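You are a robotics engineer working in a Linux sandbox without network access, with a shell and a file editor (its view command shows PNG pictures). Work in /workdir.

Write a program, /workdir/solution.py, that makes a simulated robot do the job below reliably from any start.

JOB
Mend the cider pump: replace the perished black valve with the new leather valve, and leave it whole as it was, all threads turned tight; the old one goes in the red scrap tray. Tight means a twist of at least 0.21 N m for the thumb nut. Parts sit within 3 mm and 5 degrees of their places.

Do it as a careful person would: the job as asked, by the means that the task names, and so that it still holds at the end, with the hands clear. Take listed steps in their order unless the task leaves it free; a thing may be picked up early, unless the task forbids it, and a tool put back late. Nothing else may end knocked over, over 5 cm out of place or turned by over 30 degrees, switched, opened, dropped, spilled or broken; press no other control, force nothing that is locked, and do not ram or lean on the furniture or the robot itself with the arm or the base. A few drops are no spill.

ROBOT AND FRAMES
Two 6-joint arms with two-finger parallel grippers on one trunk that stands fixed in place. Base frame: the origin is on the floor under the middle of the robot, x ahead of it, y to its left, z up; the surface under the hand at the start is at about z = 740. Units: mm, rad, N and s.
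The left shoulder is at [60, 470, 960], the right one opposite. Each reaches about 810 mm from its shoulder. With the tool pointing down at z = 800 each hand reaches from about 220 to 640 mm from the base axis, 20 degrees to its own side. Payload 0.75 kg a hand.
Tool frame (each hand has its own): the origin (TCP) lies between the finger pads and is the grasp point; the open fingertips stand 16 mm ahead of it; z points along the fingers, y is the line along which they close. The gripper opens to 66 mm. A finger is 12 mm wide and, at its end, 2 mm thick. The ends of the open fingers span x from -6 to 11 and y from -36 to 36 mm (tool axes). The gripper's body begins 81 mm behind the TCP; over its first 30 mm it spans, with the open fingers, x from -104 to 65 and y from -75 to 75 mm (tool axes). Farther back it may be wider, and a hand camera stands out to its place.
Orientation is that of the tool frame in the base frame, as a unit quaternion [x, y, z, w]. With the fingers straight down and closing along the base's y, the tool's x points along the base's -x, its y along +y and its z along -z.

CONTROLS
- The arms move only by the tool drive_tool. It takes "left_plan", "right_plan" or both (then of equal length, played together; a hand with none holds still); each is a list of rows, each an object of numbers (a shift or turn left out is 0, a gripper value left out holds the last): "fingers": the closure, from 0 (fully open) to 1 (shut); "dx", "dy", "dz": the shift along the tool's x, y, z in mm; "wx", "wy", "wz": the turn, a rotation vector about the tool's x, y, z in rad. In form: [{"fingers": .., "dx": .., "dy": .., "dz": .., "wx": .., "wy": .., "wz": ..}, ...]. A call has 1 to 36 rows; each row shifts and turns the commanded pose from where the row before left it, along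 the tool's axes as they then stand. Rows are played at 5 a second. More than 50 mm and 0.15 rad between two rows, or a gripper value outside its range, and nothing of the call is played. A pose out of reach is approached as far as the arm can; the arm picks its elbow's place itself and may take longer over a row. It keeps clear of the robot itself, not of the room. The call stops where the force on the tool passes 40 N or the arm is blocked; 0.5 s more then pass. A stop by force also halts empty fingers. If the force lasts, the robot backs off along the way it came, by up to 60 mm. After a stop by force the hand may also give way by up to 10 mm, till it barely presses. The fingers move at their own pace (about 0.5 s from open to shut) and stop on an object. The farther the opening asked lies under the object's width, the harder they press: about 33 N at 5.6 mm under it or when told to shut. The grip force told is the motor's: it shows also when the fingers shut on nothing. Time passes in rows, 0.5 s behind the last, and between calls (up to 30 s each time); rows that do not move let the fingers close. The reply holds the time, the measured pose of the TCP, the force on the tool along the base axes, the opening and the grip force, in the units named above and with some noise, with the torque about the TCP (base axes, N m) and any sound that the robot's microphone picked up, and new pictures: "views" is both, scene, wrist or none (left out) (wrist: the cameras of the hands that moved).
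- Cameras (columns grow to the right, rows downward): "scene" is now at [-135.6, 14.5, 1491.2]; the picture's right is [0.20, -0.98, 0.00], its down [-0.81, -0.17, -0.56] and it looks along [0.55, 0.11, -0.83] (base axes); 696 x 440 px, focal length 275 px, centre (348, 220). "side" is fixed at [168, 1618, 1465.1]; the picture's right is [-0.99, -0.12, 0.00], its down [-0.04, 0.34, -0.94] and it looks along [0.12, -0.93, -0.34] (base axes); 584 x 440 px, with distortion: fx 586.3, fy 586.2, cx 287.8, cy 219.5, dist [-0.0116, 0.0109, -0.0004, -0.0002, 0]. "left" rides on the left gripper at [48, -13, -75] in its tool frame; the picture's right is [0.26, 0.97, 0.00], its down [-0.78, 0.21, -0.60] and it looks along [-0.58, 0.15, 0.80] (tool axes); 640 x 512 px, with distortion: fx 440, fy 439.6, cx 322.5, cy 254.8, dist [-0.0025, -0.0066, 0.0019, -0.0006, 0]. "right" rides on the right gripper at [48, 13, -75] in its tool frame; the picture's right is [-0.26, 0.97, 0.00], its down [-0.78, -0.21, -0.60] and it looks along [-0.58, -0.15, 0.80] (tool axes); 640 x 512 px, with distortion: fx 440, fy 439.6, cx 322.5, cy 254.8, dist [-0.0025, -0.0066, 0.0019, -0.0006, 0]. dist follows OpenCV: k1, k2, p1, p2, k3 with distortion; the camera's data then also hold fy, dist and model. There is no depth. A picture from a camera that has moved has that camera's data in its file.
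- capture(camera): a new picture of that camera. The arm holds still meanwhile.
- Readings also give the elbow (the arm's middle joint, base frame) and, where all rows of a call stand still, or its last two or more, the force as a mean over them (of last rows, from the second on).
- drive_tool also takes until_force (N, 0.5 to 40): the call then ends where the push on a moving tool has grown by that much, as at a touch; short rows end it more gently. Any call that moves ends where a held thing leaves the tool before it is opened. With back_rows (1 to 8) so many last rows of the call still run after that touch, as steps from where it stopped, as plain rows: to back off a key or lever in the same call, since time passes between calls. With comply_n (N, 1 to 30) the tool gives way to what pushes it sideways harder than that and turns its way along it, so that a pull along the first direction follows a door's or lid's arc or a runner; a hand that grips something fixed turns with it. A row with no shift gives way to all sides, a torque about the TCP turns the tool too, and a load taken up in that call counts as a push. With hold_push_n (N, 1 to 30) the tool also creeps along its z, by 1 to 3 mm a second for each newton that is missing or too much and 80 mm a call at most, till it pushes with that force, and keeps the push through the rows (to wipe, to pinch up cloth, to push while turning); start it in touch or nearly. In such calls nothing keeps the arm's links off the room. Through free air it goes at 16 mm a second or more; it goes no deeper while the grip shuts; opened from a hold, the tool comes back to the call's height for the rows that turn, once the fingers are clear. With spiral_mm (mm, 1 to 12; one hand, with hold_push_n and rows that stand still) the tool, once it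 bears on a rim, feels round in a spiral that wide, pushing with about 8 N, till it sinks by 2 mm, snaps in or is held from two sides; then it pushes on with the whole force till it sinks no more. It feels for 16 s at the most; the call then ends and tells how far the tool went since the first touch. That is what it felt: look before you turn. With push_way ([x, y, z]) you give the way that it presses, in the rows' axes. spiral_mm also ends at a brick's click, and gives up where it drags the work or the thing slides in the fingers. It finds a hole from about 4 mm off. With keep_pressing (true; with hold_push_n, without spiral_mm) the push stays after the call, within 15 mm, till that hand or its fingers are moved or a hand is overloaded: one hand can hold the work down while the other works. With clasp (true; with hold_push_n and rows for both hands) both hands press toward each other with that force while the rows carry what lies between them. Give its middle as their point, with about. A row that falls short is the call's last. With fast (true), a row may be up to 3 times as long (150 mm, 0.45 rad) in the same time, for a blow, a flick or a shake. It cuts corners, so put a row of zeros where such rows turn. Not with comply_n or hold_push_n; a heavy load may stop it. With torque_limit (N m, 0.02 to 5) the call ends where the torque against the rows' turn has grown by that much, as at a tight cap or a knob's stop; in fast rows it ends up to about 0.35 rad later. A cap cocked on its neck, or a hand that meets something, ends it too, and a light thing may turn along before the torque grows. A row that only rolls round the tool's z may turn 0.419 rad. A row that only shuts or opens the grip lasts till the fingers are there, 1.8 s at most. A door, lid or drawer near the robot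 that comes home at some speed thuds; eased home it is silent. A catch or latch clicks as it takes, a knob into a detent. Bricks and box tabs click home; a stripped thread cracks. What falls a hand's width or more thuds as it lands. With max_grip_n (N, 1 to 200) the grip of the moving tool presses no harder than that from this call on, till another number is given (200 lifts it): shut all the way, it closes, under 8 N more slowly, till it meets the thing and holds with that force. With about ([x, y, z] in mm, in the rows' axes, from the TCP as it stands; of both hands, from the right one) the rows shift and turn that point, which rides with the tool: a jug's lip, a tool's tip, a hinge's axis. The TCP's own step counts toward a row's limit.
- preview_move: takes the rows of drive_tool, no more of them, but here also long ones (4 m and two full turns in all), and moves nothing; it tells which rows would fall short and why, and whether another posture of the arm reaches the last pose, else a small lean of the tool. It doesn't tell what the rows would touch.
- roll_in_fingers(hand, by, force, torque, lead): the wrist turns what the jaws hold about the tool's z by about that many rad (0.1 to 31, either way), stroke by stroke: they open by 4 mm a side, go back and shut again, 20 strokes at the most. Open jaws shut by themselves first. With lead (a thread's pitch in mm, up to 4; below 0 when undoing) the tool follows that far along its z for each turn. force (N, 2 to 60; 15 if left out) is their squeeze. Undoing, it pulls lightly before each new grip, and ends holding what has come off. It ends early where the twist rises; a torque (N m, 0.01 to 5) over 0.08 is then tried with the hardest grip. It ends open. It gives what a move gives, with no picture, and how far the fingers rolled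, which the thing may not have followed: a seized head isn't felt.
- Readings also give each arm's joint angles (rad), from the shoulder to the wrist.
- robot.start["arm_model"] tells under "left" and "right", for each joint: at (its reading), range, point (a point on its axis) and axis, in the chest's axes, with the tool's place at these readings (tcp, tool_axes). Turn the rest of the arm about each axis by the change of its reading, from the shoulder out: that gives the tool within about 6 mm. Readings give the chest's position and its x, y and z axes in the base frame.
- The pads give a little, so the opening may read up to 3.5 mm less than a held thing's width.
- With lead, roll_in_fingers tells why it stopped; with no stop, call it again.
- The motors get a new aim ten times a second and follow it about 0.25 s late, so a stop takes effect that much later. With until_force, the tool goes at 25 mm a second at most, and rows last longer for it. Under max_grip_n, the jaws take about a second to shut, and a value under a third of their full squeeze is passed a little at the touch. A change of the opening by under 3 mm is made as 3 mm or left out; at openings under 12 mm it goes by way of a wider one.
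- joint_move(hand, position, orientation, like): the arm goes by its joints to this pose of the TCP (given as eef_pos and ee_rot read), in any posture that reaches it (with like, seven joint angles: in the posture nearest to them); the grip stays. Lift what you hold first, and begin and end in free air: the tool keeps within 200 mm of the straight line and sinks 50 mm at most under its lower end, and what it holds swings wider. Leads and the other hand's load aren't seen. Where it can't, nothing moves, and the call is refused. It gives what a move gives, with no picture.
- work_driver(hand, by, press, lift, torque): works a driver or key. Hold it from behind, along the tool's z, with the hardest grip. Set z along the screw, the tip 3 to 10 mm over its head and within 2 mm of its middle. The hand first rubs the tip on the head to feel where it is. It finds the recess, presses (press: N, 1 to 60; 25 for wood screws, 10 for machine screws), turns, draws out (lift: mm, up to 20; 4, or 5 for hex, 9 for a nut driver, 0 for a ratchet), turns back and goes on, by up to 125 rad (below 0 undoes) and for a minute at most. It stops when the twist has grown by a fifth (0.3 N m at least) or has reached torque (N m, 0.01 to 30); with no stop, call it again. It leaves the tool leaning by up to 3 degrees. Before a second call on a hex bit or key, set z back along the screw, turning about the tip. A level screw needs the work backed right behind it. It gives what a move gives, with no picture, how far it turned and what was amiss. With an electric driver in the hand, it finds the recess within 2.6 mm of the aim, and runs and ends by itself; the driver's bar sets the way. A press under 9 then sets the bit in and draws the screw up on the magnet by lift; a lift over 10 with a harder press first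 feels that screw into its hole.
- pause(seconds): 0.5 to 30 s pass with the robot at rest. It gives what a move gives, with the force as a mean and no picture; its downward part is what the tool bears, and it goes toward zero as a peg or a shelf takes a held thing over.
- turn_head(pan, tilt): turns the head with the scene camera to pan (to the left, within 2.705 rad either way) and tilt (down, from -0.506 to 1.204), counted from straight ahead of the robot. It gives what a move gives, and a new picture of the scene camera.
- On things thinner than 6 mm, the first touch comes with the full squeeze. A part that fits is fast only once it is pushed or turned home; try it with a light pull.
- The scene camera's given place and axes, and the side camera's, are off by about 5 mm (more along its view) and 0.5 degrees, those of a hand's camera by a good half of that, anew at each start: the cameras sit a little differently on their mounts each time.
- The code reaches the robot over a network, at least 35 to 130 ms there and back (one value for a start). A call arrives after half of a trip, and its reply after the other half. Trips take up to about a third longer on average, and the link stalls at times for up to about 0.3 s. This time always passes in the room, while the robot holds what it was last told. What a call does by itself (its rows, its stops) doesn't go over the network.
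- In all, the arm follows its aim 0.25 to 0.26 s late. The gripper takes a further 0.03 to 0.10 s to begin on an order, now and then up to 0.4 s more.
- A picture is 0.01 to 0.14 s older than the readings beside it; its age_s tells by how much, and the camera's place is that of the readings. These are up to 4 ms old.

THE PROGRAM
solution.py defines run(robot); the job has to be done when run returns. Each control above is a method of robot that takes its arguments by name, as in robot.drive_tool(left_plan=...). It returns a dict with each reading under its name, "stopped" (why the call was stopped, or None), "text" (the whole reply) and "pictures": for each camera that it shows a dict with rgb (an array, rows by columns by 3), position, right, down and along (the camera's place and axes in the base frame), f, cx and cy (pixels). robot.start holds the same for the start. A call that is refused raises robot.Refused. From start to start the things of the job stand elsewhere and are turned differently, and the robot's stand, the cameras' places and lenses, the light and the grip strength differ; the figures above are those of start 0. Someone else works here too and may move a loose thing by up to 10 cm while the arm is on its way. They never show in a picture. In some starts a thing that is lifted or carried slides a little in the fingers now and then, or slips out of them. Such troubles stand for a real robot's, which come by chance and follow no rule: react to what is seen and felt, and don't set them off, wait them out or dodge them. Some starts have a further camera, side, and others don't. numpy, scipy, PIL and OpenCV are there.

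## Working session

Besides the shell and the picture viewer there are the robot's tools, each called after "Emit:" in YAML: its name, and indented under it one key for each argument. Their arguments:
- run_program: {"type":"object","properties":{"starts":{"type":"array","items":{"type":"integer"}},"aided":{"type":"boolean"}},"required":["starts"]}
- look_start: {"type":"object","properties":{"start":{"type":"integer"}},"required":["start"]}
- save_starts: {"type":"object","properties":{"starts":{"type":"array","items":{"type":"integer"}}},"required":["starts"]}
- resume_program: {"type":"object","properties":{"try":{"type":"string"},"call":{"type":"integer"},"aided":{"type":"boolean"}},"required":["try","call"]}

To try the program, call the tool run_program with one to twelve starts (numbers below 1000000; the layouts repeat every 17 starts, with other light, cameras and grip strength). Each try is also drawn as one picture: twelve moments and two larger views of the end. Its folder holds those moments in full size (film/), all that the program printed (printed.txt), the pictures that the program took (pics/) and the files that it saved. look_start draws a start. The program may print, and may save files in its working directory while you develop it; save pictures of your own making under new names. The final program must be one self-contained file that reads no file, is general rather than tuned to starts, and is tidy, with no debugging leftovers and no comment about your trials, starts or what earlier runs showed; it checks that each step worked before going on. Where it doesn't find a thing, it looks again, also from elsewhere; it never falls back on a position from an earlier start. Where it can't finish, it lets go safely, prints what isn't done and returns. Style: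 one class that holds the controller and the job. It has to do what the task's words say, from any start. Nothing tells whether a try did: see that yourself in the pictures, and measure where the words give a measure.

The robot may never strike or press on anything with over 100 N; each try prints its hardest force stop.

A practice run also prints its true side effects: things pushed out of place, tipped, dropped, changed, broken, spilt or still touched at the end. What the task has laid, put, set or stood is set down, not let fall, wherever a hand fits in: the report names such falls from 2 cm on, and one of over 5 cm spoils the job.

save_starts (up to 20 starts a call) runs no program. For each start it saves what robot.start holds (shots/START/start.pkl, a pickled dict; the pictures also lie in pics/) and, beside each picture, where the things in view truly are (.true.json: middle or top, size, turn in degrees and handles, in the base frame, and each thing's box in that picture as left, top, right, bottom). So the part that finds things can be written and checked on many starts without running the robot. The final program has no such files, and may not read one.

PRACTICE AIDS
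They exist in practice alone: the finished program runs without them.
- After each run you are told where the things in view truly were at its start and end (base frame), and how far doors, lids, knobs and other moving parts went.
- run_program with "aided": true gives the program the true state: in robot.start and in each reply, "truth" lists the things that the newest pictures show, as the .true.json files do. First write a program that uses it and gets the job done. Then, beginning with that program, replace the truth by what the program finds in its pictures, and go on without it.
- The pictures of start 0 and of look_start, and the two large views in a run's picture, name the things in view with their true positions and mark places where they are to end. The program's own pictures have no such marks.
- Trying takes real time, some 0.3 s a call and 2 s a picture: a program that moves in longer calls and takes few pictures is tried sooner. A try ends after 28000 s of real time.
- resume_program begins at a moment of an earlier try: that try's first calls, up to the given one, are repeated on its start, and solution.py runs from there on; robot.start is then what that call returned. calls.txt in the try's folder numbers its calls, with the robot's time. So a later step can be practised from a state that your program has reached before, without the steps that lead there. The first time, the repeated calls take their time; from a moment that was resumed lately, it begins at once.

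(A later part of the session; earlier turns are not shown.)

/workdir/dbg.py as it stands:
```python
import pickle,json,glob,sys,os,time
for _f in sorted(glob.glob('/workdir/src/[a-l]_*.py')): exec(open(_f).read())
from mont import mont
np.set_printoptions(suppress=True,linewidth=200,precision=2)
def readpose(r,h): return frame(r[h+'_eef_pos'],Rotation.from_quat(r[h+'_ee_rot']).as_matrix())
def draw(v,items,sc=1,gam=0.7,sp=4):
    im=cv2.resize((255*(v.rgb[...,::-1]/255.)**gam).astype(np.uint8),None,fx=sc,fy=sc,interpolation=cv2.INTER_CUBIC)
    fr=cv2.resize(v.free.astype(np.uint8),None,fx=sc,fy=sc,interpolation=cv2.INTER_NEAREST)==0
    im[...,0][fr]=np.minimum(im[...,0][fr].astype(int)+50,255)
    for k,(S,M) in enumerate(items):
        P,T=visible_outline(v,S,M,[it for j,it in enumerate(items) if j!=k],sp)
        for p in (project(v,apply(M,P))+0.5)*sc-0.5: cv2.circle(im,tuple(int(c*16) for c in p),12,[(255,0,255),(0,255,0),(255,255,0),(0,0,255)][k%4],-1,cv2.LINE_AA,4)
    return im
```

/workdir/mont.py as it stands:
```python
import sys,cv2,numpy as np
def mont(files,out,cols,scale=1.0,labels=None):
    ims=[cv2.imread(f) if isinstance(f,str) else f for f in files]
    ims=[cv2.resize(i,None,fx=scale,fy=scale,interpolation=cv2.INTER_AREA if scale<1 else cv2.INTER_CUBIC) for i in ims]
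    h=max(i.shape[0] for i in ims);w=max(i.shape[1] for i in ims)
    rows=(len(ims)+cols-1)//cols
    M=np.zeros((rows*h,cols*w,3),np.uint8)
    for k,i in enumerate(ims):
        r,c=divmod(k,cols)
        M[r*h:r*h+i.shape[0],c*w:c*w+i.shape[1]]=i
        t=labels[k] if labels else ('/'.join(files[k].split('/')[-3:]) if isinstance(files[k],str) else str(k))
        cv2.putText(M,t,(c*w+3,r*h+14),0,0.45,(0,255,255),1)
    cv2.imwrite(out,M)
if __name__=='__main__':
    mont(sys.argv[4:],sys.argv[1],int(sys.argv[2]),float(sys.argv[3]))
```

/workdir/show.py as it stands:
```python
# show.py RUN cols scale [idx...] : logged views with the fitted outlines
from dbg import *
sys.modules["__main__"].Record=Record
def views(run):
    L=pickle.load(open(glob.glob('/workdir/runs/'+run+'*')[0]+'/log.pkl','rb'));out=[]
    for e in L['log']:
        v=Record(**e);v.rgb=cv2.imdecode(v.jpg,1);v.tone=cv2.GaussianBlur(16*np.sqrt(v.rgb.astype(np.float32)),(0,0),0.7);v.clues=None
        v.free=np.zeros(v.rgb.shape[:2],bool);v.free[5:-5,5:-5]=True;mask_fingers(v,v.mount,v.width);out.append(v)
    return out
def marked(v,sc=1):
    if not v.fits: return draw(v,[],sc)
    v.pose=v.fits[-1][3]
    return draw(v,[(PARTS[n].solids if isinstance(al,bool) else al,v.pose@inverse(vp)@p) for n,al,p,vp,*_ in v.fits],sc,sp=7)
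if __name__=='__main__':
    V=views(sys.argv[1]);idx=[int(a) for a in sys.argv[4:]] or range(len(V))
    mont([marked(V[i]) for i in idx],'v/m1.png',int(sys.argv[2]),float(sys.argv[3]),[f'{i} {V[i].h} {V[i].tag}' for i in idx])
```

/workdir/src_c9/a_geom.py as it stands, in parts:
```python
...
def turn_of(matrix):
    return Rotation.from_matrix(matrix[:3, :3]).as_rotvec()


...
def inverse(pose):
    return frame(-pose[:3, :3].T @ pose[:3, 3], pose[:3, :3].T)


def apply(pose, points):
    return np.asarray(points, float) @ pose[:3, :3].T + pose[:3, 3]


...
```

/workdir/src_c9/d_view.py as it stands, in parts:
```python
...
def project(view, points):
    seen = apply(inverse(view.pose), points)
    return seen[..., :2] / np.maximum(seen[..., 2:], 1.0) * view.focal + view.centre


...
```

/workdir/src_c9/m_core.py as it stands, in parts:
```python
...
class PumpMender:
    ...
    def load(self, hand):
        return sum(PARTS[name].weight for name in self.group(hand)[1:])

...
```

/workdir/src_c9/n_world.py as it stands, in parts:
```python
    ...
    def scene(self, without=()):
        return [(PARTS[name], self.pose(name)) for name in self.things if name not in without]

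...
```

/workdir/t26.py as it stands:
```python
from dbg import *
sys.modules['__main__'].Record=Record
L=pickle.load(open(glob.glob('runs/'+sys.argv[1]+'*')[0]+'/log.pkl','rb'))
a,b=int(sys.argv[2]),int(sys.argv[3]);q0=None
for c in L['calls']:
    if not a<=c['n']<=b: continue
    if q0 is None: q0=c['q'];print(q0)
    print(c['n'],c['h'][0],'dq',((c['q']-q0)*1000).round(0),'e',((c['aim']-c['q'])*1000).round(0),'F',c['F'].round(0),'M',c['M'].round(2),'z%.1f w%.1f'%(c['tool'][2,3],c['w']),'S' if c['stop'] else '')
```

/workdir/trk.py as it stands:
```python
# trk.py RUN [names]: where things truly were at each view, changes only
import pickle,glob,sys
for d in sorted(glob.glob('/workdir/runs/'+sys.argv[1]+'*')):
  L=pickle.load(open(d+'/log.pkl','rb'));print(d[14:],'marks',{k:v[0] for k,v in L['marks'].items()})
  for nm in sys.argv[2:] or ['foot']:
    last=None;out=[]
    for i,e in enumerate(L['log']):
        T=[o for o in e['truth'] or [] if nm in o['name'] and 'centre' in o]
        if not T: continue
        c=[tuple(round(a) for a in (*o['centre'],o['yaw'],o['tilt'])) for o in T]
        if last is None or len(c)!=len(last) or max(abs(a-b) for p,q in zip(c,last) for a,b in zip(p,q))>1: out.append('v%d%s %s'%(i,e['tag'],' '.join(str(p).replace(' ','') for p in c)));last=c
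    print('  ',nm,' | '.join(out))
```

```bash
cd /workdir && python3 t26.py 041_start22 545 562; python3 - <<'E'
from dbg import *
sys.modules['__main__'].Record=Record
for run in ('041_start18','041_start25','041_start22','041_start30'):
    L=pickle.load(open(glob.glob('runs/'+run+'*')[0]+'/log.pkl','rb'));M={k:v[0] for k,v in L['marks'].items()}
    for st in (1,2,13):
        if st+1 not in M: continue
        C=[c for c in L['calls'] if M[st]<c['n']<=M[st+1]];out=[]
        for a,b in zip(C,C[1:]):
            if a['h']==b['h'] and 22<a['w']<30 and 22<b['w']<30 and not b['fing']:
                d=turn_of(b['tool']@inverse(a['tool']))[2]
                if abs(d)>.3: out.append(d)
        print(run,st,len(out),'sum %.1f'%sum(out),np.round(out,2)[:8].tolist())
E
```

```text
[ 1.19  0.3   1.6  -1.07  1.12  1.67]
545 l dq [0. 0. 0. 0. 0. 0.] e [  3. -10. -13. -23.   5.  -3.] F [ 1. -3. -5.] M [0.07 0.07 0.15] z1023.8 w34.6 
546 l dq [ 0. -0. -0.  0.  0. -0.] e [  3. -10. -13. -24.   4.  -4.] F [ 1. -3. -6.] M [0.04 0.04 0.18] z1023.9 w34.6 
547 l dq [-0. -1.  2. -0. -2.  1.] e [  3.  -9. -15. -23.   7.  -6.] F [ 1. -4. -6.] M [0.03 0.03 0.17] z1023.9 w34.6 
548 l dq [ 2. 11.  1. -2. -2.  5.] e [  1.   3. -13. -22.   4.   5.] F [-2.  6. -6.] M [-0.07 -0.05 -0.15] z1018.1 w34.6 
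549 l dq [ 1. 24. -2. -3.  3.  9.] e [  4.   4.  -9. -29.  -0.   7.] F [-2.  4. -4.] M [-0.13  0.14 -0.1 ] z1013.3 w34.6 
550 l dq [ 1. 29. -1. -5.  2. 15.] e [  3.  10. -14. -21.   6.  11.] F [-2.  3. -2.] M [0.16 0.12 0.13] z1010.6 w34.6 
551 l dq [ 1. 32.  1. -7.  1. 16.] e [  3.   9. -14. -21.   6.  13.] F [-2.  4. -2.] M [0.15 0.18 0.08] z1008.9 w34.6 
552 l dq [ 1. 32.  0. -7.  1. 16.] e [  3.   9. -12. -23.   5.  14.] F [-2.  1. -1.] M [0.2  0.18 0.18] z1008.9 w34.6 
553 l dq [  1.  32.   1. -10.  -1.  17.] e [  3.  13. -14. -20.   6.  17.] F [-3.  5. -1.] M [0.08 0.19 0.09] z1008.8 w34.6 
554 l dq [  0.  33.   0. -10.   1.  15.] e [  3.  13.  -9. -11.   3.  17.] F [-1. -1.  2.] M [0.16 0.09 0.09] z1008.8 w34.6 
556 l dq [ -2.  21.  36. -44. -28.  54.] e [  5.   2.   3. -11.  -5.  12.] F [ 0. -2.  5.] M [0.15 0.15 0.12] z1007.0 w34.6 
557 l dq [ -4.  22.  35. -46. -27.  65.] e [  5.  23. -12.  -1.   4.  12.] F [-4.  8.  6.] M [ 0.01  0.19 -0.13] z1006.8 w34.6 
558 l dq [ -2.  28.  32. -56. -20.  69.] e [11. 24. -9.  0. -1.  6.] F [-6. 11.  8.] M [ 0.01  0.19 -0.13] z1006.6 w34.2 
559 l dq [ -1.  32.  28. -57. -12.  74.] e [12. 26. -6.  5. -3.  3.] F [-6.  8. 10.] M [0.16 0.03 0.09] z1006.4 w34.2 
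560 l dq [ -1.  34.  26. -57.  -9.  79.] e [ 3. -3. -3. -9.  1. -6.] F [-2.  2. -1.] M [-0.18  0.   -0.15] z1006.2 w34.2 
561 l dq [ -1.  32.  28. -56. -13.  68.] e [  3.  -2.  -5. -10.   4.   5.] F [-0. -2. -2.] M [ 0.09 -0.05  0.1 ] z1006.2 w56.2 
562 l dq [ 62. -23.  46. -31.  58.  60.] e [ 5. -9. -0. -2.  5. -5.] F [ 2. -7. -1.] M [-0.03 -0.05 -0.12] z1025.1 w56.2 
041_start18 1 1 sum 0.5 [0.5]
041_start18 2 50 sum 34.4 [0.79, 0.7, 0.7, 0.7, 0.69, 0.7, 0.7, 0.7]
041_start25 1 1 sum 0.3 [0.33]
041_start25 2 1 sum -1.3 [-1.26]
041_start22 1 0 sum 0.0 []
041_start22 2 1 sum -0.7 [-0.68]
041_start22 13 0 sum 0.0 []
041_start30 1 0 sum 0.0 []
041_start30 2 1 sum -0.5 [-0.46]
041_start30 13 0 sum 0.0 []
```

```bash
cd /workdir && cat t35.py; python3 t35.py 041_start22 2>&1 | tail -1; cat t31.py
```

```text
from show import *
V=views(sys.argv[1]);ims=[];R=int(sys.argv[2]);S=400//R if R<=200 else 1
for i in map(int,sys.argv[3:]):
    v=V[i];n,al,p,vp=v.fits[-1][:4];c=project(Record(pose=vp,focal=v.focal,centre=v.centre),apply(p,middle_of(al))).astype(int);c=np.clip(c,R,(640-R,512-R))
    v.fits=v.fits[-1:];S=max(1,260//R)
    ims.append(marked(v,S)[S*(c[1]-R):S*(c[1]+R),S*(c[0]-R):S*(c[0]+R)][::-1,::-1].copy())
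mont(ims,'v/m1.png',3,1.0,sys.argv[3:])
IndexError: list index out of range
from show import *
V=views(sys.argv[1])
idx=list(map(int,sys.argv[4:]))
mont([draw(V[i],[],1,0.7)[::-1,::-1].copy() for i in idx],'v/m1.png',int(sys.argv[2]),float(sys.argv[3]),[str(i) for i in idx])
```

```bash
cd /workdir && cat dbg.py; cat > t40.py <<'E'
# t40.py RUN R name idx... : raw zoom about a part's origin+dz
from show import *
V=views(sys.argv[1]);ims=[];R=int(sys.argv[2]);name,dz=sys.argv[3].split(':')
for i in map(int,sys.argv[4:]):
    v=V[i];c=project(v,apply(v.world[name],(0,0,float(dz)))).astype(int);c=np.clip(c,R,(640-R,512-R));S=max(1,260//R)
    im=cv2.resize(v.rgb[c[1]-R:c[1]+R,c[0]-R:c[0]+R],None,fx=S,fy=S,interpolation=cv2.INTER_CUBIC)
    ims.append((255*(im[::-1,::-1]/255.)**.7).astype(np.uint8))
mont(ims,'v/m1.png',3,1.0,sys.argv[4:])
E
python3 t40.py 041_start22 80 plunger:20 77 78 81 82 83 84
```

```text
import pickle,json,glob,sys,os,time
for _f in sorted(glob.glob('/workdir/src/[a-l]_*.py')): exec(open(_f).read())
from mont import mont
np.set_printoptions(suppress=True,linewidth=200,precision=2)
def readpose(r,h): return frame(r[h+'_eef_pos'],Rotation.from_quat(r[h+'_ee_rot']).as_matrix())
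def draw(v,items,sc=1,gam=0.7,sp=4):
    im=cv2.resize((255*(v.rgb[...,::-1]/255.)**gam).astype(np.uint8),None,fx=sc,fy=sc,interpolation=cv2.INTER_CUBIC)
    fr=cv2.resize(v.free.astype(np.uint8),None,fx=sc,fy=sc,interpolation=cv2.INTER_NEAREST)==0
    im[...,0][fr]=np.minimum(im[...,0][fr].astype(int)+50,255)
    for k,(S,M) in enumerate(items):
        P,T=visible_outline(v,S,M,[it for j,it in enumerate(items) if j!=k],sp)
        for p in (project(v,apply(M,P))+0.5)*sc-0.5: cv2.circle(im,tuple(int(c*16) for c in p),12,[(255,0,255),(0,255,0),(255,255,0),(0,0,255)][k%4],-1,cv2.LINE_AA,4)
    return im
```

View /workdir/v/m1.png

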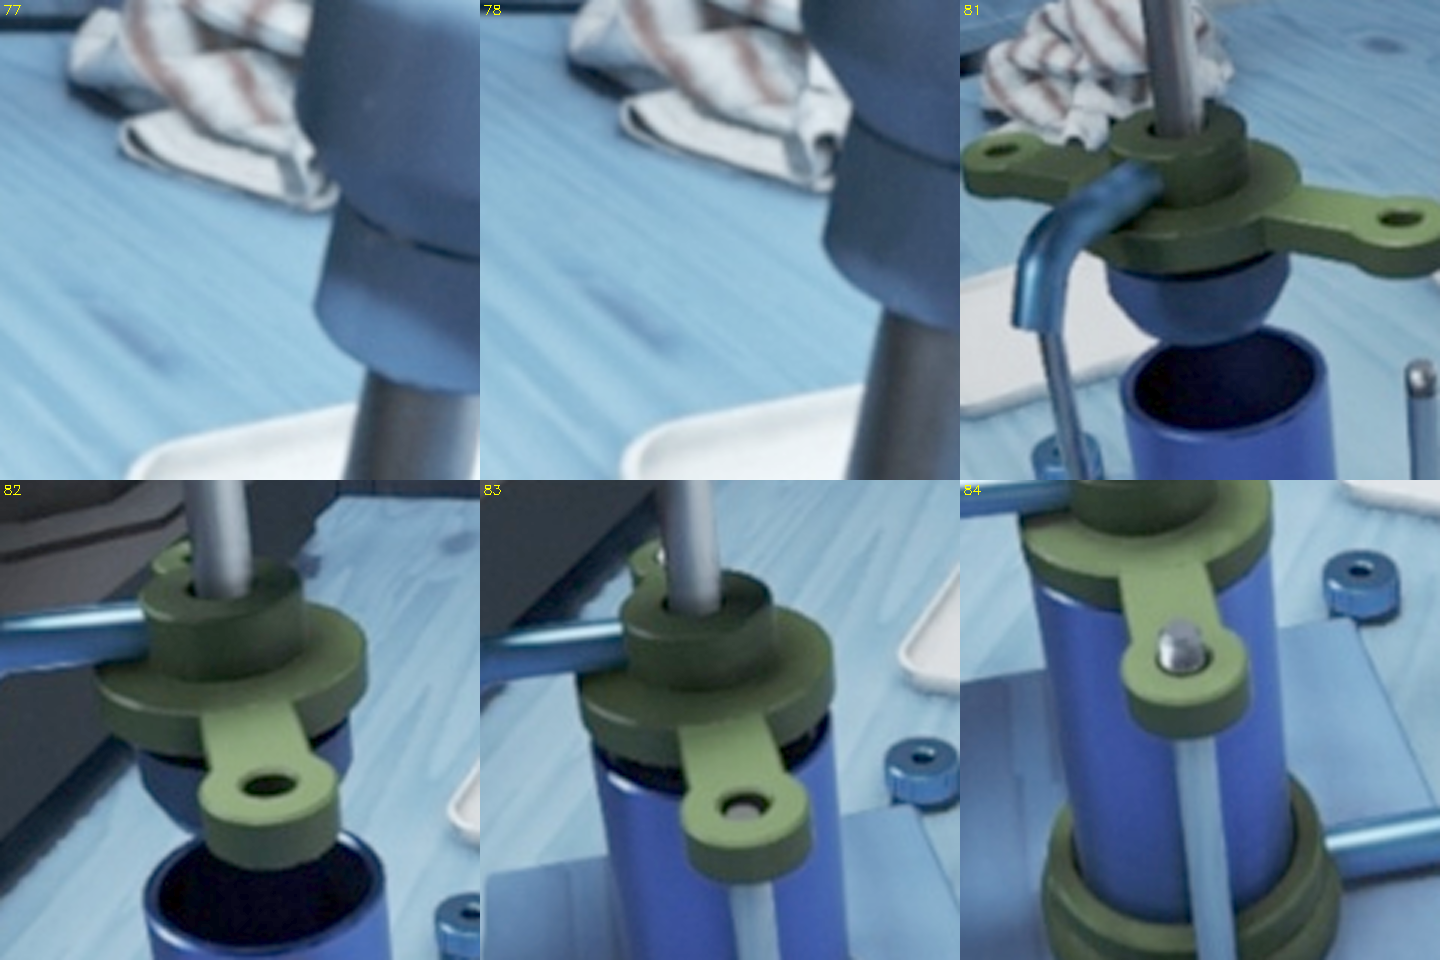

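```bash
cd /workdir && python3 trk.py 041_start22 plunger head | cut -c1-1500;  python3 trk.py 041_start30 "pump plunger" head | cut -c1-1500; python3 - <<'E'
import json,glob
for o in json.load(open(glob.glob('/workdir/shots/0/pics/*scene.true.json')[0]))['things']: print({k:v for k,v in o.items() if k!='box'})
E
```

```text
041_start22 marks {0: 0, 1: 20, 2: 125, 3: 265, 4: 298, 5: 328, 6: 359, 7: 399, 8: 431, 9: 464, 10: 515, 11: 563, 12: 594, 13: 632, 14: 743}
   plunger v0#3 (375,69,875,-59,0) (375,69,946,-59,0) | v4#13 (375,69,946,-59,0) | v6#17 (375,69,875,-59,0) (375,69,946,-59,0) | v28#255 (375,67,876,16,0) (375,68,946,16,0) | v32#285 (377,69,976,16,1) (377,70,1046,16,1) | v33#288 (279,283,831,51,1) (280,284,901,51,1) | v34#298 (279,281,802,51,0) (279,281,873,51,0) | v55#414 (279,281,873,51,0) | v56#416 (279,281,802,51,0) (279,281,873,51,0) | v57#418 (279,281,873,51,0) | v65#451 (279,281,802,51,0) (279,281,873,51,0) | v70#477 (279,281,873,51,0) | v73#487 (279,281,802,51,0) (279,281,873,51,0) | v79#530 (279,284,825,51,0) (279,284,895,51,0) | v80#533 (373,69,972,15,1) (374,69,1042,15,1) | v81#535 (373,70,970,15,1) (374,69,1040,15,1) | v83#555 (376,68,930,16,2) (378,66,1000,16,2) | v84#563 (374,69,875,10,0) (374,69,946,10,0) | v90#599 (376,69,875,16,0) (375,69,946,16,0) | v102#747 (375,70,876,16,1) (374,71,946,16,1) | v104#761 (374,69,876,20,1) (373,70,946,20,1) | v105#775 (367,70,876,-11,1) (366,71,946,-9,1) | v106#780 (367,71,876,-7,3) (366,75,946,-3,3) | v107#783 (367,70,876,94,1) (367,72,946,105,1) | v111#796 (367,72,946,105,1) | v120#822 (367,70,876,94,1) (367,72,946,105,1) | v122#829 (367,72,946,105,1)
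   head v0#3 (359,60,899,-59,0) | v32#285 (360,60,952,-59,1) | v33#288 (271,266,808,-23,1) | v34#298 (270,264,779,-23,0) | v79#530 (271,267,801,-23,0) | v80#533 (356,60,948,-59,1) | v82#538 (357,61,945,-59,1) | v83#555 (360,59,907,-59,3) | v84#563 (359,60,899,-59,0) | v100#715 (359,60,900,-59,2) | v101#727 (358,61,901,-59,4) | v105#775 (351,63,901,-63,4)
041_start30 marks {0: 0, 1: 20, 2: 132, 3: 244, 4: 277, 5: 313, 6: 347, 7: 384, 8: 417, 9: 454, 10: 506, 11: 561, 12: 595, 13: 630, 14: 762}
   pump plunger v0#3 (419,-34,875,-44,0) | v28#264 (420,-35,976,-44,1) | v29#267 (287,-240,832,-17,1) | v30#277 (284,-242,802,-18,0) | v75#521 (283,-242,824,-17,1) | v76#524 (420,-34,974,-44,1) | v79#546 (420,-33,928,-43,1) | v80#561 (420,-34,876,-43,1) | v100#786 (428,-36,876,-88,1)
   head v0#3 (406,-47,899,-44,0) | v28#264 (407,-48,952,-44,1) | v29#267 (281,-258,809,-17,1) | v30#277 (279,-260,779,-18,0) | v75#521 (278,-260,800,-17,1) | v76#524 (408,-48,951,-44,1) | v78#528 (409,-46,951,-44,1) | v79#546 (408,-47,909,-44,2) | v80#561 (408,-46,899,-44,0) | v97#744 (406,-46,900,-44,4) | v100#786 (415,-49,901,-42,4)
{'name': 'cider pump foot', 'centre': [391.0, 52.0, 822.0], 'size': [220.0, 150.0, 163.0], 'yaw': -109.0, 'tilt': 0, 'foot_top_z': [740.0, 903.0]}
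{'name': 'new leather valve', 'centre': [450.0, 390.0, 753.0], 'size': [54.0, 54.0, 18.0], 'yaw': -90.0, 'tilt': 0, 'foot_top_z': [744.0, 762.0]}
{'name': 'copper barrel', 'centre': [391.0, 52.0, 836.0], 'size': [56.0, 56.0, 100.0], 'yaw': -109.0, 'tilt': 0, 'foot_top_z': [786.0, 886.0]}
{'name': 'pump plunger', 'centre': [391.0, 52.0, 875.0], 'size': [47.0, 47.0, 125.0], 'yaw': -109.0, 'tilt': 0, 'foot_top_z': [813.0, 938.0]}
{'name': 'pump head', 'centre': [374.0, 58.0, 899.0], 'size': [140.0, 94.0, 27.0], 'yaw': -109.0, 'tilt': 0, 'foot_top_z': [885.0, 912.0]}
{'name': 'thumb nut', 'centre': [410.0, 107.0, 905.0], 'size': [28.0, 28.0, 18.0], 'yaw': -109.0, 'tilt': 0, 'foot_top_z': [896.0, 914.0]}
{'name': 'thumb nut', 'centre': [372.0, -3.0, 905.0], 'size': [28.0, 28.0, 18.0], 'yaw': -109.0, 'tilt': 0, 'foot_top_z': [896.0, 914.0]}
{'name': 'plunger grip', 'centre': [391.0, 52.0, 946.0], 'size': [36.0, 36.0, 39.0], 'yaw': -109.0, 'tilt': 0, 'foot_top_z': [926.0, 965.0]}
{'name': 'red scrap tray', 'top': [457.0, -178.0, 744.0], 'size': [120.0, 120.0], 'yaw': -85.0}
{'name': 'red scrap tray', 'centre': [457.0, -178.0, 752.0], 'size': [130.0, 130.0, 25.0], 'yaw': -85.0, 'tilt': 0, 'foot_top_z': [740.0, 765.0]}
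```

```bash
cd /workdir && python3 jumps.py 041 | cut -c1-260; grep -n -B8 -A12 "left the tool" runs/041_start18/dev.txt | cut -c1-160
```

```text
041_start18 {0: 0, 1: 20, 2: 115, 3: 606, 4: 641, 5: 661}
      #654 STOP stopped in row 2 (left hand): the held thing left the tool; the commanded pose is now the measured
041_start20 {0: 0, 1: 20, 2: 131, 3: 229, 4: 265, 5: 295, 6: 330, 7: 369, 8: 429, 9: 469, 10: 557}
041_start22 {0: 0, 1: 20, 2: 125, 3: 265, 4: 298, 5: 328, 6: 359, 7: 399, 8: 431, 9: 464, 10: 515, 11: 563, 12: 594, 13: 632, 14: 743}
     foot #761..#775 [374  69 822]->[367  70 822] t0
041_start24 {0: 0, 1: 20, 2: 123, 3: 232, 4: 264, 5: 294, 6: 325, 7: 355, 8: 419, 9: 458}
     barrel #294..#299 [378 286 790]->[465 310 790] t0
     tray #342..#351 [ 559 -157  752]->[ 549 -156  752] t0
     barrel #371..#391 [465 316 793]->[474 349 795] t43
     barrel #391..#395 [474 349 795]->[648 273 767] t90
     first nut #391..#395 [449 249 749]->[464 179 753] t90
041_start25 {0: 0, 1: 20, 2: 118, 3: 322, 4: 365, 5: 401, 6: 432, 7: 463, 8: 498, 9: 533, 10: 606, 11: 687}
041_start26 {0: 0, 1: 20, 2: 124, 3: 239, 4: 274, 5: 307, 6: 336, 7: 377, 8: 418, 9: 452, 10: 499}
041_start30 {0: 0, 1: 20, 2: 132, 3: 244, 4: 277, 5: 313, 6: 347, 7: 384, 8: 417, 9: 454, 10: 506, 11: 561, 12: 595, 13: 630, 14: 762}
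     foot #769..#786 [419 -33 822]->[428 -36 822] t0
      #780 STOP stopped in row 3 (right hand): the held thing left the tool; the commanded pose is now the measure
041_start33 {0: 0, 1: 20, 2: 136, 3: 237, 4: 271, 5: 308, 6: 340, 7: 372, 8: 411, 9: 447, 10: 519, 11: 574, 12: 603, 13: 632, 14: 744}
      #230 STOP stopped in row 10 (right hand): the held thing left the tool; the commanded pose is now the measur
251-  #644 t875 went left [455.6  94.4 909.9] off [-0.1 -0.4  1.3] 6s
252-  #645 t875 v75 foot ok q0.89 c0.87 n245 d [1.5 0.6 0.2] tilt 0.3 
253-  #645 t875 v75 barrel ok q0.92 c0.84 n170 d [-0.1  0.2  0.1] tilt 0.0 err [-1.1  0.2  0.1] true [466.0, 56.0, 836.0] yaw -61 tilt 0
254-  #646 t876 settle x0 [-1.1 -0.4 -0.1] [ 0.1 -0.1  0. ]
255-  #647 t876 v76 foot ok q0.91 c0.83 n281 d [-0.6 -0.2  0.7] tilt 0.3 
256-  #647 t876 v76 barrel ok q0.95 c0.84 n190 d [ 0.1 -0.  -0. ] tilt 0.1 err [-1.   0.1  0. ] true [466.0, 56.0, 836.0] yaw -61 tilt 0
257-  #650 t881 settle x2 [ 0.6  0.  -0.4] [ 0.5 -0.4 -0. ]
258-  #652 t883 clamp left barrel 54.8 32.8
259:  #654 STOP stopped in row 2 (left hand): the held thing left the tool; the commanded pose is now the measured one
260-  #655 t887 slide to 42 x3: 66.7 aside [ 3.   2.7 -0.6] [-6.9  6.6] F [4.5, -2.5, -3.2]
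261-  #655 t887 RECOVER barrel ['lution.py", line 1481, in lift', '.py", line 1163, in check_hold']
262-  #658 t894 went left [ 290.    67.9 1099.3] off [0.  0.2 0.9] 4s
263-  #659 t894 v77 barrel ok q0.93 c0.69 n104 d [473.7  50.9 783.3] tilt 0.3 err [ 2.2 -0.3 -2.7] true [465.0, 56.0, 836.0] yaw -62 tilt 0
264-  #660 t897 went left [374.8  61.9 998.5] off [ 0.7 -2.1  2.2] 4s
265-  #661 t897 v78 barrel ok q0.91 c0.61 n145 d [-2.5 -0.   2.6] tilt 0.2 err [-0.3 -0.1 -0.1] true [465.0, 56.0, 836.0] yaw -62 tilt 0
266-Done: lift off the barrel
267-  #661 t897 === STEP 5 guard
268-  #661 t897 take guard left lean 0.75 merit 0.61 to [285. 200. 740.]
269-  #663 t904 went left [438.1  35.7 851.8] off [1.1 0.2 0.6] 3s
270-  #664 t904 v79 foot ok q0.90 c0.71 n386 d [ 2.   0.7 -0.6] tilt 0.4 
271-  #664 t904 v79 guard BAD q0.00 c1.00 n0 d [0. 0. 0.] tilt 0.0 
```

```bash
cd /workdir && grep -n -B6 -A14 -m1 "left the tool" runs/041_start33/dev.txt | cut -c1-160; for r in runs/0[23]*/; do grep -H "left the tool" $r/dev.txt 2>/dev/null | cut -c1-120; done; python3 jumps.py 030 | cut -c1-200
```

```text
71-  #219 t395 v22 foot ok q0.68 c0.67 n493 d [-0.8  0.3  0.1] tilt 0.0 
72-  #220 t399 settle x0 [ 0.  -0.4  0.3] [ 0.   0.1 -0. ]
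73-  #222 t401 clamp right second nut 25.0 32.8
74-  #226 t408 pull True 9.7 26.6
75-  #228 t410 slide to 20 x2: 22.1 aside [ 0.   0.2 -0.1] [-0.8 -0.3] F [-3.3, -6.1, -3.3]
76-  #229 t410 v23 second nut ok q0.90 c0.78 n88 d [ 0.3  0.2 -0.3] tilt 1.2 err [-0.2 -0.4 -0.5] true [273.0, 29.0, 944.0] yaw 93 tilt 1
77:  #230 STOP stopped in row 10 (right hand): the held thing left the tool; the commanded pose is now the measured one
78-  #230 t414 RECOVER foot ['tion.py", line 1900, in follow', 'tion.py", line 1355, in follow']
79-  #233 t420 went right [ 300. -380. 1060.] off [1.6 1.7 1.7] 3s
80-  #234 t424 went left [ 134.7  109.7 1090.8] off [ 0.4  3.2 -1.4] 3s
81-  #235 t424 v24 foot ok q0.81 c0.72 n624 d [315.1  64.2 740.3] tilt 0.5 
82-  #236 t432 went left [ 198.1   93.3 1020.7] off [ 1.  -1.  -0.2] 8s
83-  #237 t432 v25 foot ok q0.83 c0.70 n749 d [-0.5 -0.2  0.7] tilt 0.6 
84-Done: take off the second nut
85-  #237 t432 === STEP 3 plunger
86-  #237 t432 take plunger right lean 1.25 merit 0.94 to [ 285. -400.  740.]
87-  #239 t439 went left [ 300.  380. 1060.] off [-2.3  0.1 -1.4] 3s
88-  #240 t445 went right [305.5  18.5 966.8] off [ 1.9 -0.9 -2. ] 6s
89-  #241 t445 v26 foot BAD q0.87 c0.45 n28 d [-5.3  4.5 -0.5] tilt 2.1 
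90-  #241 t445 v26 foot BAD q0.87 c0.45 n28 d [-5.3  4.5 -0.5] tilt 2.1 
91-  #241 t445 v26 plunger ok q0.67 c1.00 n98 d [-0.5 -1.8 -0.1] tilt 0.0 err [ 0.5 -2.8  0.4] true [307.0, 70.0, 875.0] yaw -130 tilt 0
runs/029_start9//dev.txt:  #150 STOP stopped in row 11 (right hand): the held thing left the tool; the commanded pose is
runs/030_start1//dev.txt:  #209 STOP stopped in row 3 (right hand): the held thing left the tool; the commanded pose is Traceback (most recent call last):
  File "/workdir/jumps.py", line 15, in <module>
    par=e['parents'].get(n,'table')
        ~^^^^^^^^^^^
KeyError: 'parents'
```

```bash
cd /workdir && python3 t26.py 041_start33 224 233; python3 trk.py 041_start33 nut | cut -c1-900;  python3 t26.py 041_start18 650 657; grep -B7 -A6 "left the tool" runs/029_start9/dev.txt runs/030_start1/dev.txt | cut -c20-170
```

```text
[1.15 0.71 0.94 0.02 1.51 0.91]
224 r dq [0. 0. 0. 0. 0. 0.] e [ 0. -5.  3.  6. -4. -3.] F [3. 5. 3.] M [-0.12  0.14  0.01] z924.8 w26.6 
225 r dq [    4.     3.    -6.     2.     0. -1194.] e [-4. -9.  9.  4. -4. -9.] F [1. 6. 4.] M [ 0.02  0.07 -0.03] z924.8 w26.6 
226 r dq [    5.     1.   -35.     1.    15. -1198.] e [ -2. -17.   4.   2.  -5.   3.] F [-1. -4. -4.] M [ 0.12 -0.05 -0.01] z934.5 w26.6 
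227 r dq [    5.     3.   -73.    -1.    53. -1200.] e [ -1. -12.  -2.   3.  -1.   2.] F [-2. -5. -3.] M [ 0.18  0.02 -0.01] z945.0 w26.6 
228 r dq [    5.     2.  -110.    -1.    89. -1199.] e [-1. -9.  1.  2. -4. -1.] F [-3. -6. -3.] M [ 0.16  0.   -0.03] z956.6 w26.6 
230 r dq [-407. -255.  945.   12. -697. -880.] e [0. 0. 0. 0. 0. 0.] F [1. 1. 2.] M [-0.13  0.05  0.1 ] z794.9 w0.0 S
231 r dq [-407. -345.  925.   11. -611. -878.] e [ -2. -15. -13.   1.  11.  -2.] F [ 1.  1. -5.] M [ 0.14 -0.11 -0.04] z835.5 w0.0 
232 l dq [ -776. -1059.   973.   -94.    90.  -522.] e [ 3.  1. -0. -4. -3.  1.] F [-3.  1. -1.] M [-0.11 -0.18 -0.02] z1064.1 w65.9 
233 r dq [ -785. -1025.   951.     4.    80.  -523.] e [ -1.  -7. -13.  -8.   6.   7.] F [ 1.  1. -3.] M [ 0.09 -0.11  0.  ] z1061.7 w0.0 
041_start33 marks {0: 0, 1: 20, 2: 136, 3: 237, 4: 271, 5: 308, 6: 340, 7: 372, 8: 411, 9: 447, 10: 519, 11: 574, 12: 603, 13: 632, 14: 744}
   nut v0#3 (346,113,905,-130,0) (272,24,905,-130,0) | v10#46 (346,114,907,-28,0) (272,25,905,-130,0) | v11#65 (346,114,908,87,0) (272,25,905,-130,0) | v12#85 (346,114,910,-161,0) (272,25,905,-130,0) | v13#109 (346,114,911,-49,0) (272,25,905,-130,0) | v14#122 (347,114,938,88,1) (272,25,905,-130,0) | v15#124 (441,211,782,104,0) (272,25,905,-130,0) | v16#136 (442,208,749,104,0) (272,25,905,-130,0) | v19#160 (442,208,749,104,0) (272,25,907,-24,0) | v20#179 (442,208,749,104,0) (271,25,908,92,0) | v21#200 (442,208,749,104,0) (271,25,910,-160,0) | v22#219 (442,208,749,104,0) (270,25,911,-46,0) | v23#229 (442,208,749,104,0) (273,29,944,93,1) | v24#235 (442,208,749,104,0) (345,-186,749,61,0) | v86#588 (442,208,749,104,0) (343,-188,772,62,0) | v87#591 (442,208,749,104,0) (269,25,932,-1,1) | v89#607 (442,208,749,104,0) (270,25,911,-51,0) | v91#616 (442,207,771,104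,0) (270,25,911,-51,0) | v92#619 (
[ 0.65  0.57  1.66  1.27  0.52 -1.77]
650 l dq [0. 0. 0. 0. 0. 0.] e [  2. -11.   3.   8.  -7.  -9.] F [-0.  1. -1.] M [ 0.    0.05 -0.16] z876.1 w66.0 
651 l dq [ 0. -0. -1. -1. -1.  4.] e [  2. -11.   3.   5.  -4.  -9.] F [ 2. -1. -1.] M [-0.02  0.07 -0.18] z876.3 w66.0 
652 l dq [-1.  0. -0.  5. -0. -2.] e [  3. -11.   3.  -1.  -5.  -4.] F [ 2. -2.  0.] M [ 0.07  0.11 -0.17] z876.5 w54.8 
653 l dq [ -1. -21.   3. -10.   3.  17.] e [  2. -41.  -8. -10.   4.  10.] F [  4.  -2. -11.] M [-0.02 -0.06  0.14] z886.8 w54.8 
654 l dq [ -1. -60.  -2. -47.  18.  63.] e [0. 0. 0. 0. 0. 0.] F [-3.  2. -1.] M [-0.03 -0.09  0.12] z908.0 w0.0 S
655 l dq [   0. -119.  -10.  -84.   14.  119.] e [ -1. -17.  -7. -11.   4.  11.] F [ 4. -2. -3.] M [-0.05  0.09 -0.13] z942.7 w0.0 
656 l dq [ -37. -238.   76.  -99.   47.  116.] e [ -4. -15.   2.  -3.   6.  -0.] F [ 6. -4. -3.] M [ 0.   -0.06  0.15] z974.6 w0.0 
657 l dq [ -38. -238.   76.  -98.   51.  108.] e [ -3. -15.   2.  -5.   2.   7.] F [ 3. -5. -2.] M [ 0.06 -0.12  0.09] z974.9 w66.0 
.txt-  #136 t314 turning False right span 1.5 lean 0.25
.txt-  #138 t324 went left [ 300.  380. 1060.] off [-2.1 -0.5  0. ] 4s
.txt-  #139 t328 went right [378.1  48.6 946.8] off [-4.3  0.4 -0.7] 4s
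.txt-  #140 t328 v28 foot ok q0.72 c0.56 n648 d [-0.6  1.6 -0.4] tilt 0.6 
.txt-  #142 t331 settle x1 [1.2 0.1 2. ] [1.2 0.3 0.4]
.txt-  #143 t331 v29 foot ok q0.69 c0.51 n693 d [0.2 0.5 0.4] tilt 0.1 
.txt-  #145 t334 settle x1 [-0.6  0.6  0.1] [0. 0. 0.]
.txt:  #150 STOP stopped in row 11 (right hand): the held thing left the tool; the commanded pose is now the measured one
.txt-  #152 t353 RECOVER foot
.txt-  #153 t357 went right [ 300. -380. 1060.] off [-5.2 -2.4  2.4] 4s
.txt-  #154 t360 went left [ 269.8  133.6 1077.7] off [-1.3  0.5 -8.1] 3s
.txt-  #155 t360 v30 foot ok q0.86 c0.71 n719 d [389.7 118.1 739.4] tilt 0.1 
.txt-  #156 t369 went left [ 308.5  129.7 1045.3] off [ 0.9 -0.8  0.5] 10s
.txt-  #157 t369 v31 foot ok q0.84 c0.70 n766 d [ 0.4  0.1 -0.1] tilt 0.1 

.txt-  #189 t315 turning False right span 1.2 lean 0.33
.txt-  #191 t320 went left [ 300.  380. 1060.] off [-2.1  3.4 -0.4] 3s
.txt-  #192 t325 went right [485.4 -13.4 945.8] off [-0.2 -1.  -2.1] 4s
.txt-  #193 t325 v34 foot ok q0.71 c0.55 n555 d [-4.   6.9  2.9] tilt 1.2 
.txt-  #196 t329 settle x2 [-0.8 -0.5 -1.9] [ 0.4  0.3 -0.1]
.txt-  #197 t329 v35 foot ok q0.72 c0.53 n526 d [0.4 0.4 0.1] tilt 0.2 
.txt-  #206 t339 settle x8 [ 0.5 -0.9  5.9] [ 0.8 -0.  -0.1]
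.txt:  #209 STOP stopped in row 3 (right hand): the held thing left the tool; the commanded pose is now the measured one
.txt-  #211 t347 RECOVER foot
.txt-  #213 t352 went right [ 300. -380. 1060.] off [-3.7 -2.   0.9] 4s
.txt-  #214 t355 went left [ 276.7   83.8 1103.6] off [ 0.5 -1.3 -4.1] 3s
.txt-  #215 t355 v36 foot ok q0.79 c0.63 n700 d [490.9  56.4 738.2] tilt 0.2 
.txt-  #216 t364 went left [ 362.4   75.6 1033.2] off [ 0.2 -1.8 -1.2] 9s
.txt-  #217 t364 v37 foot ok q0.75 c0.70 n943 d [-0.2 -0.4 -1.2] tilt 0.4 
```

```bash
cd /workdir && python3 show.py 041_start22 3 0.8 17 20 21 102 103 104
```

```text
(no output)
```

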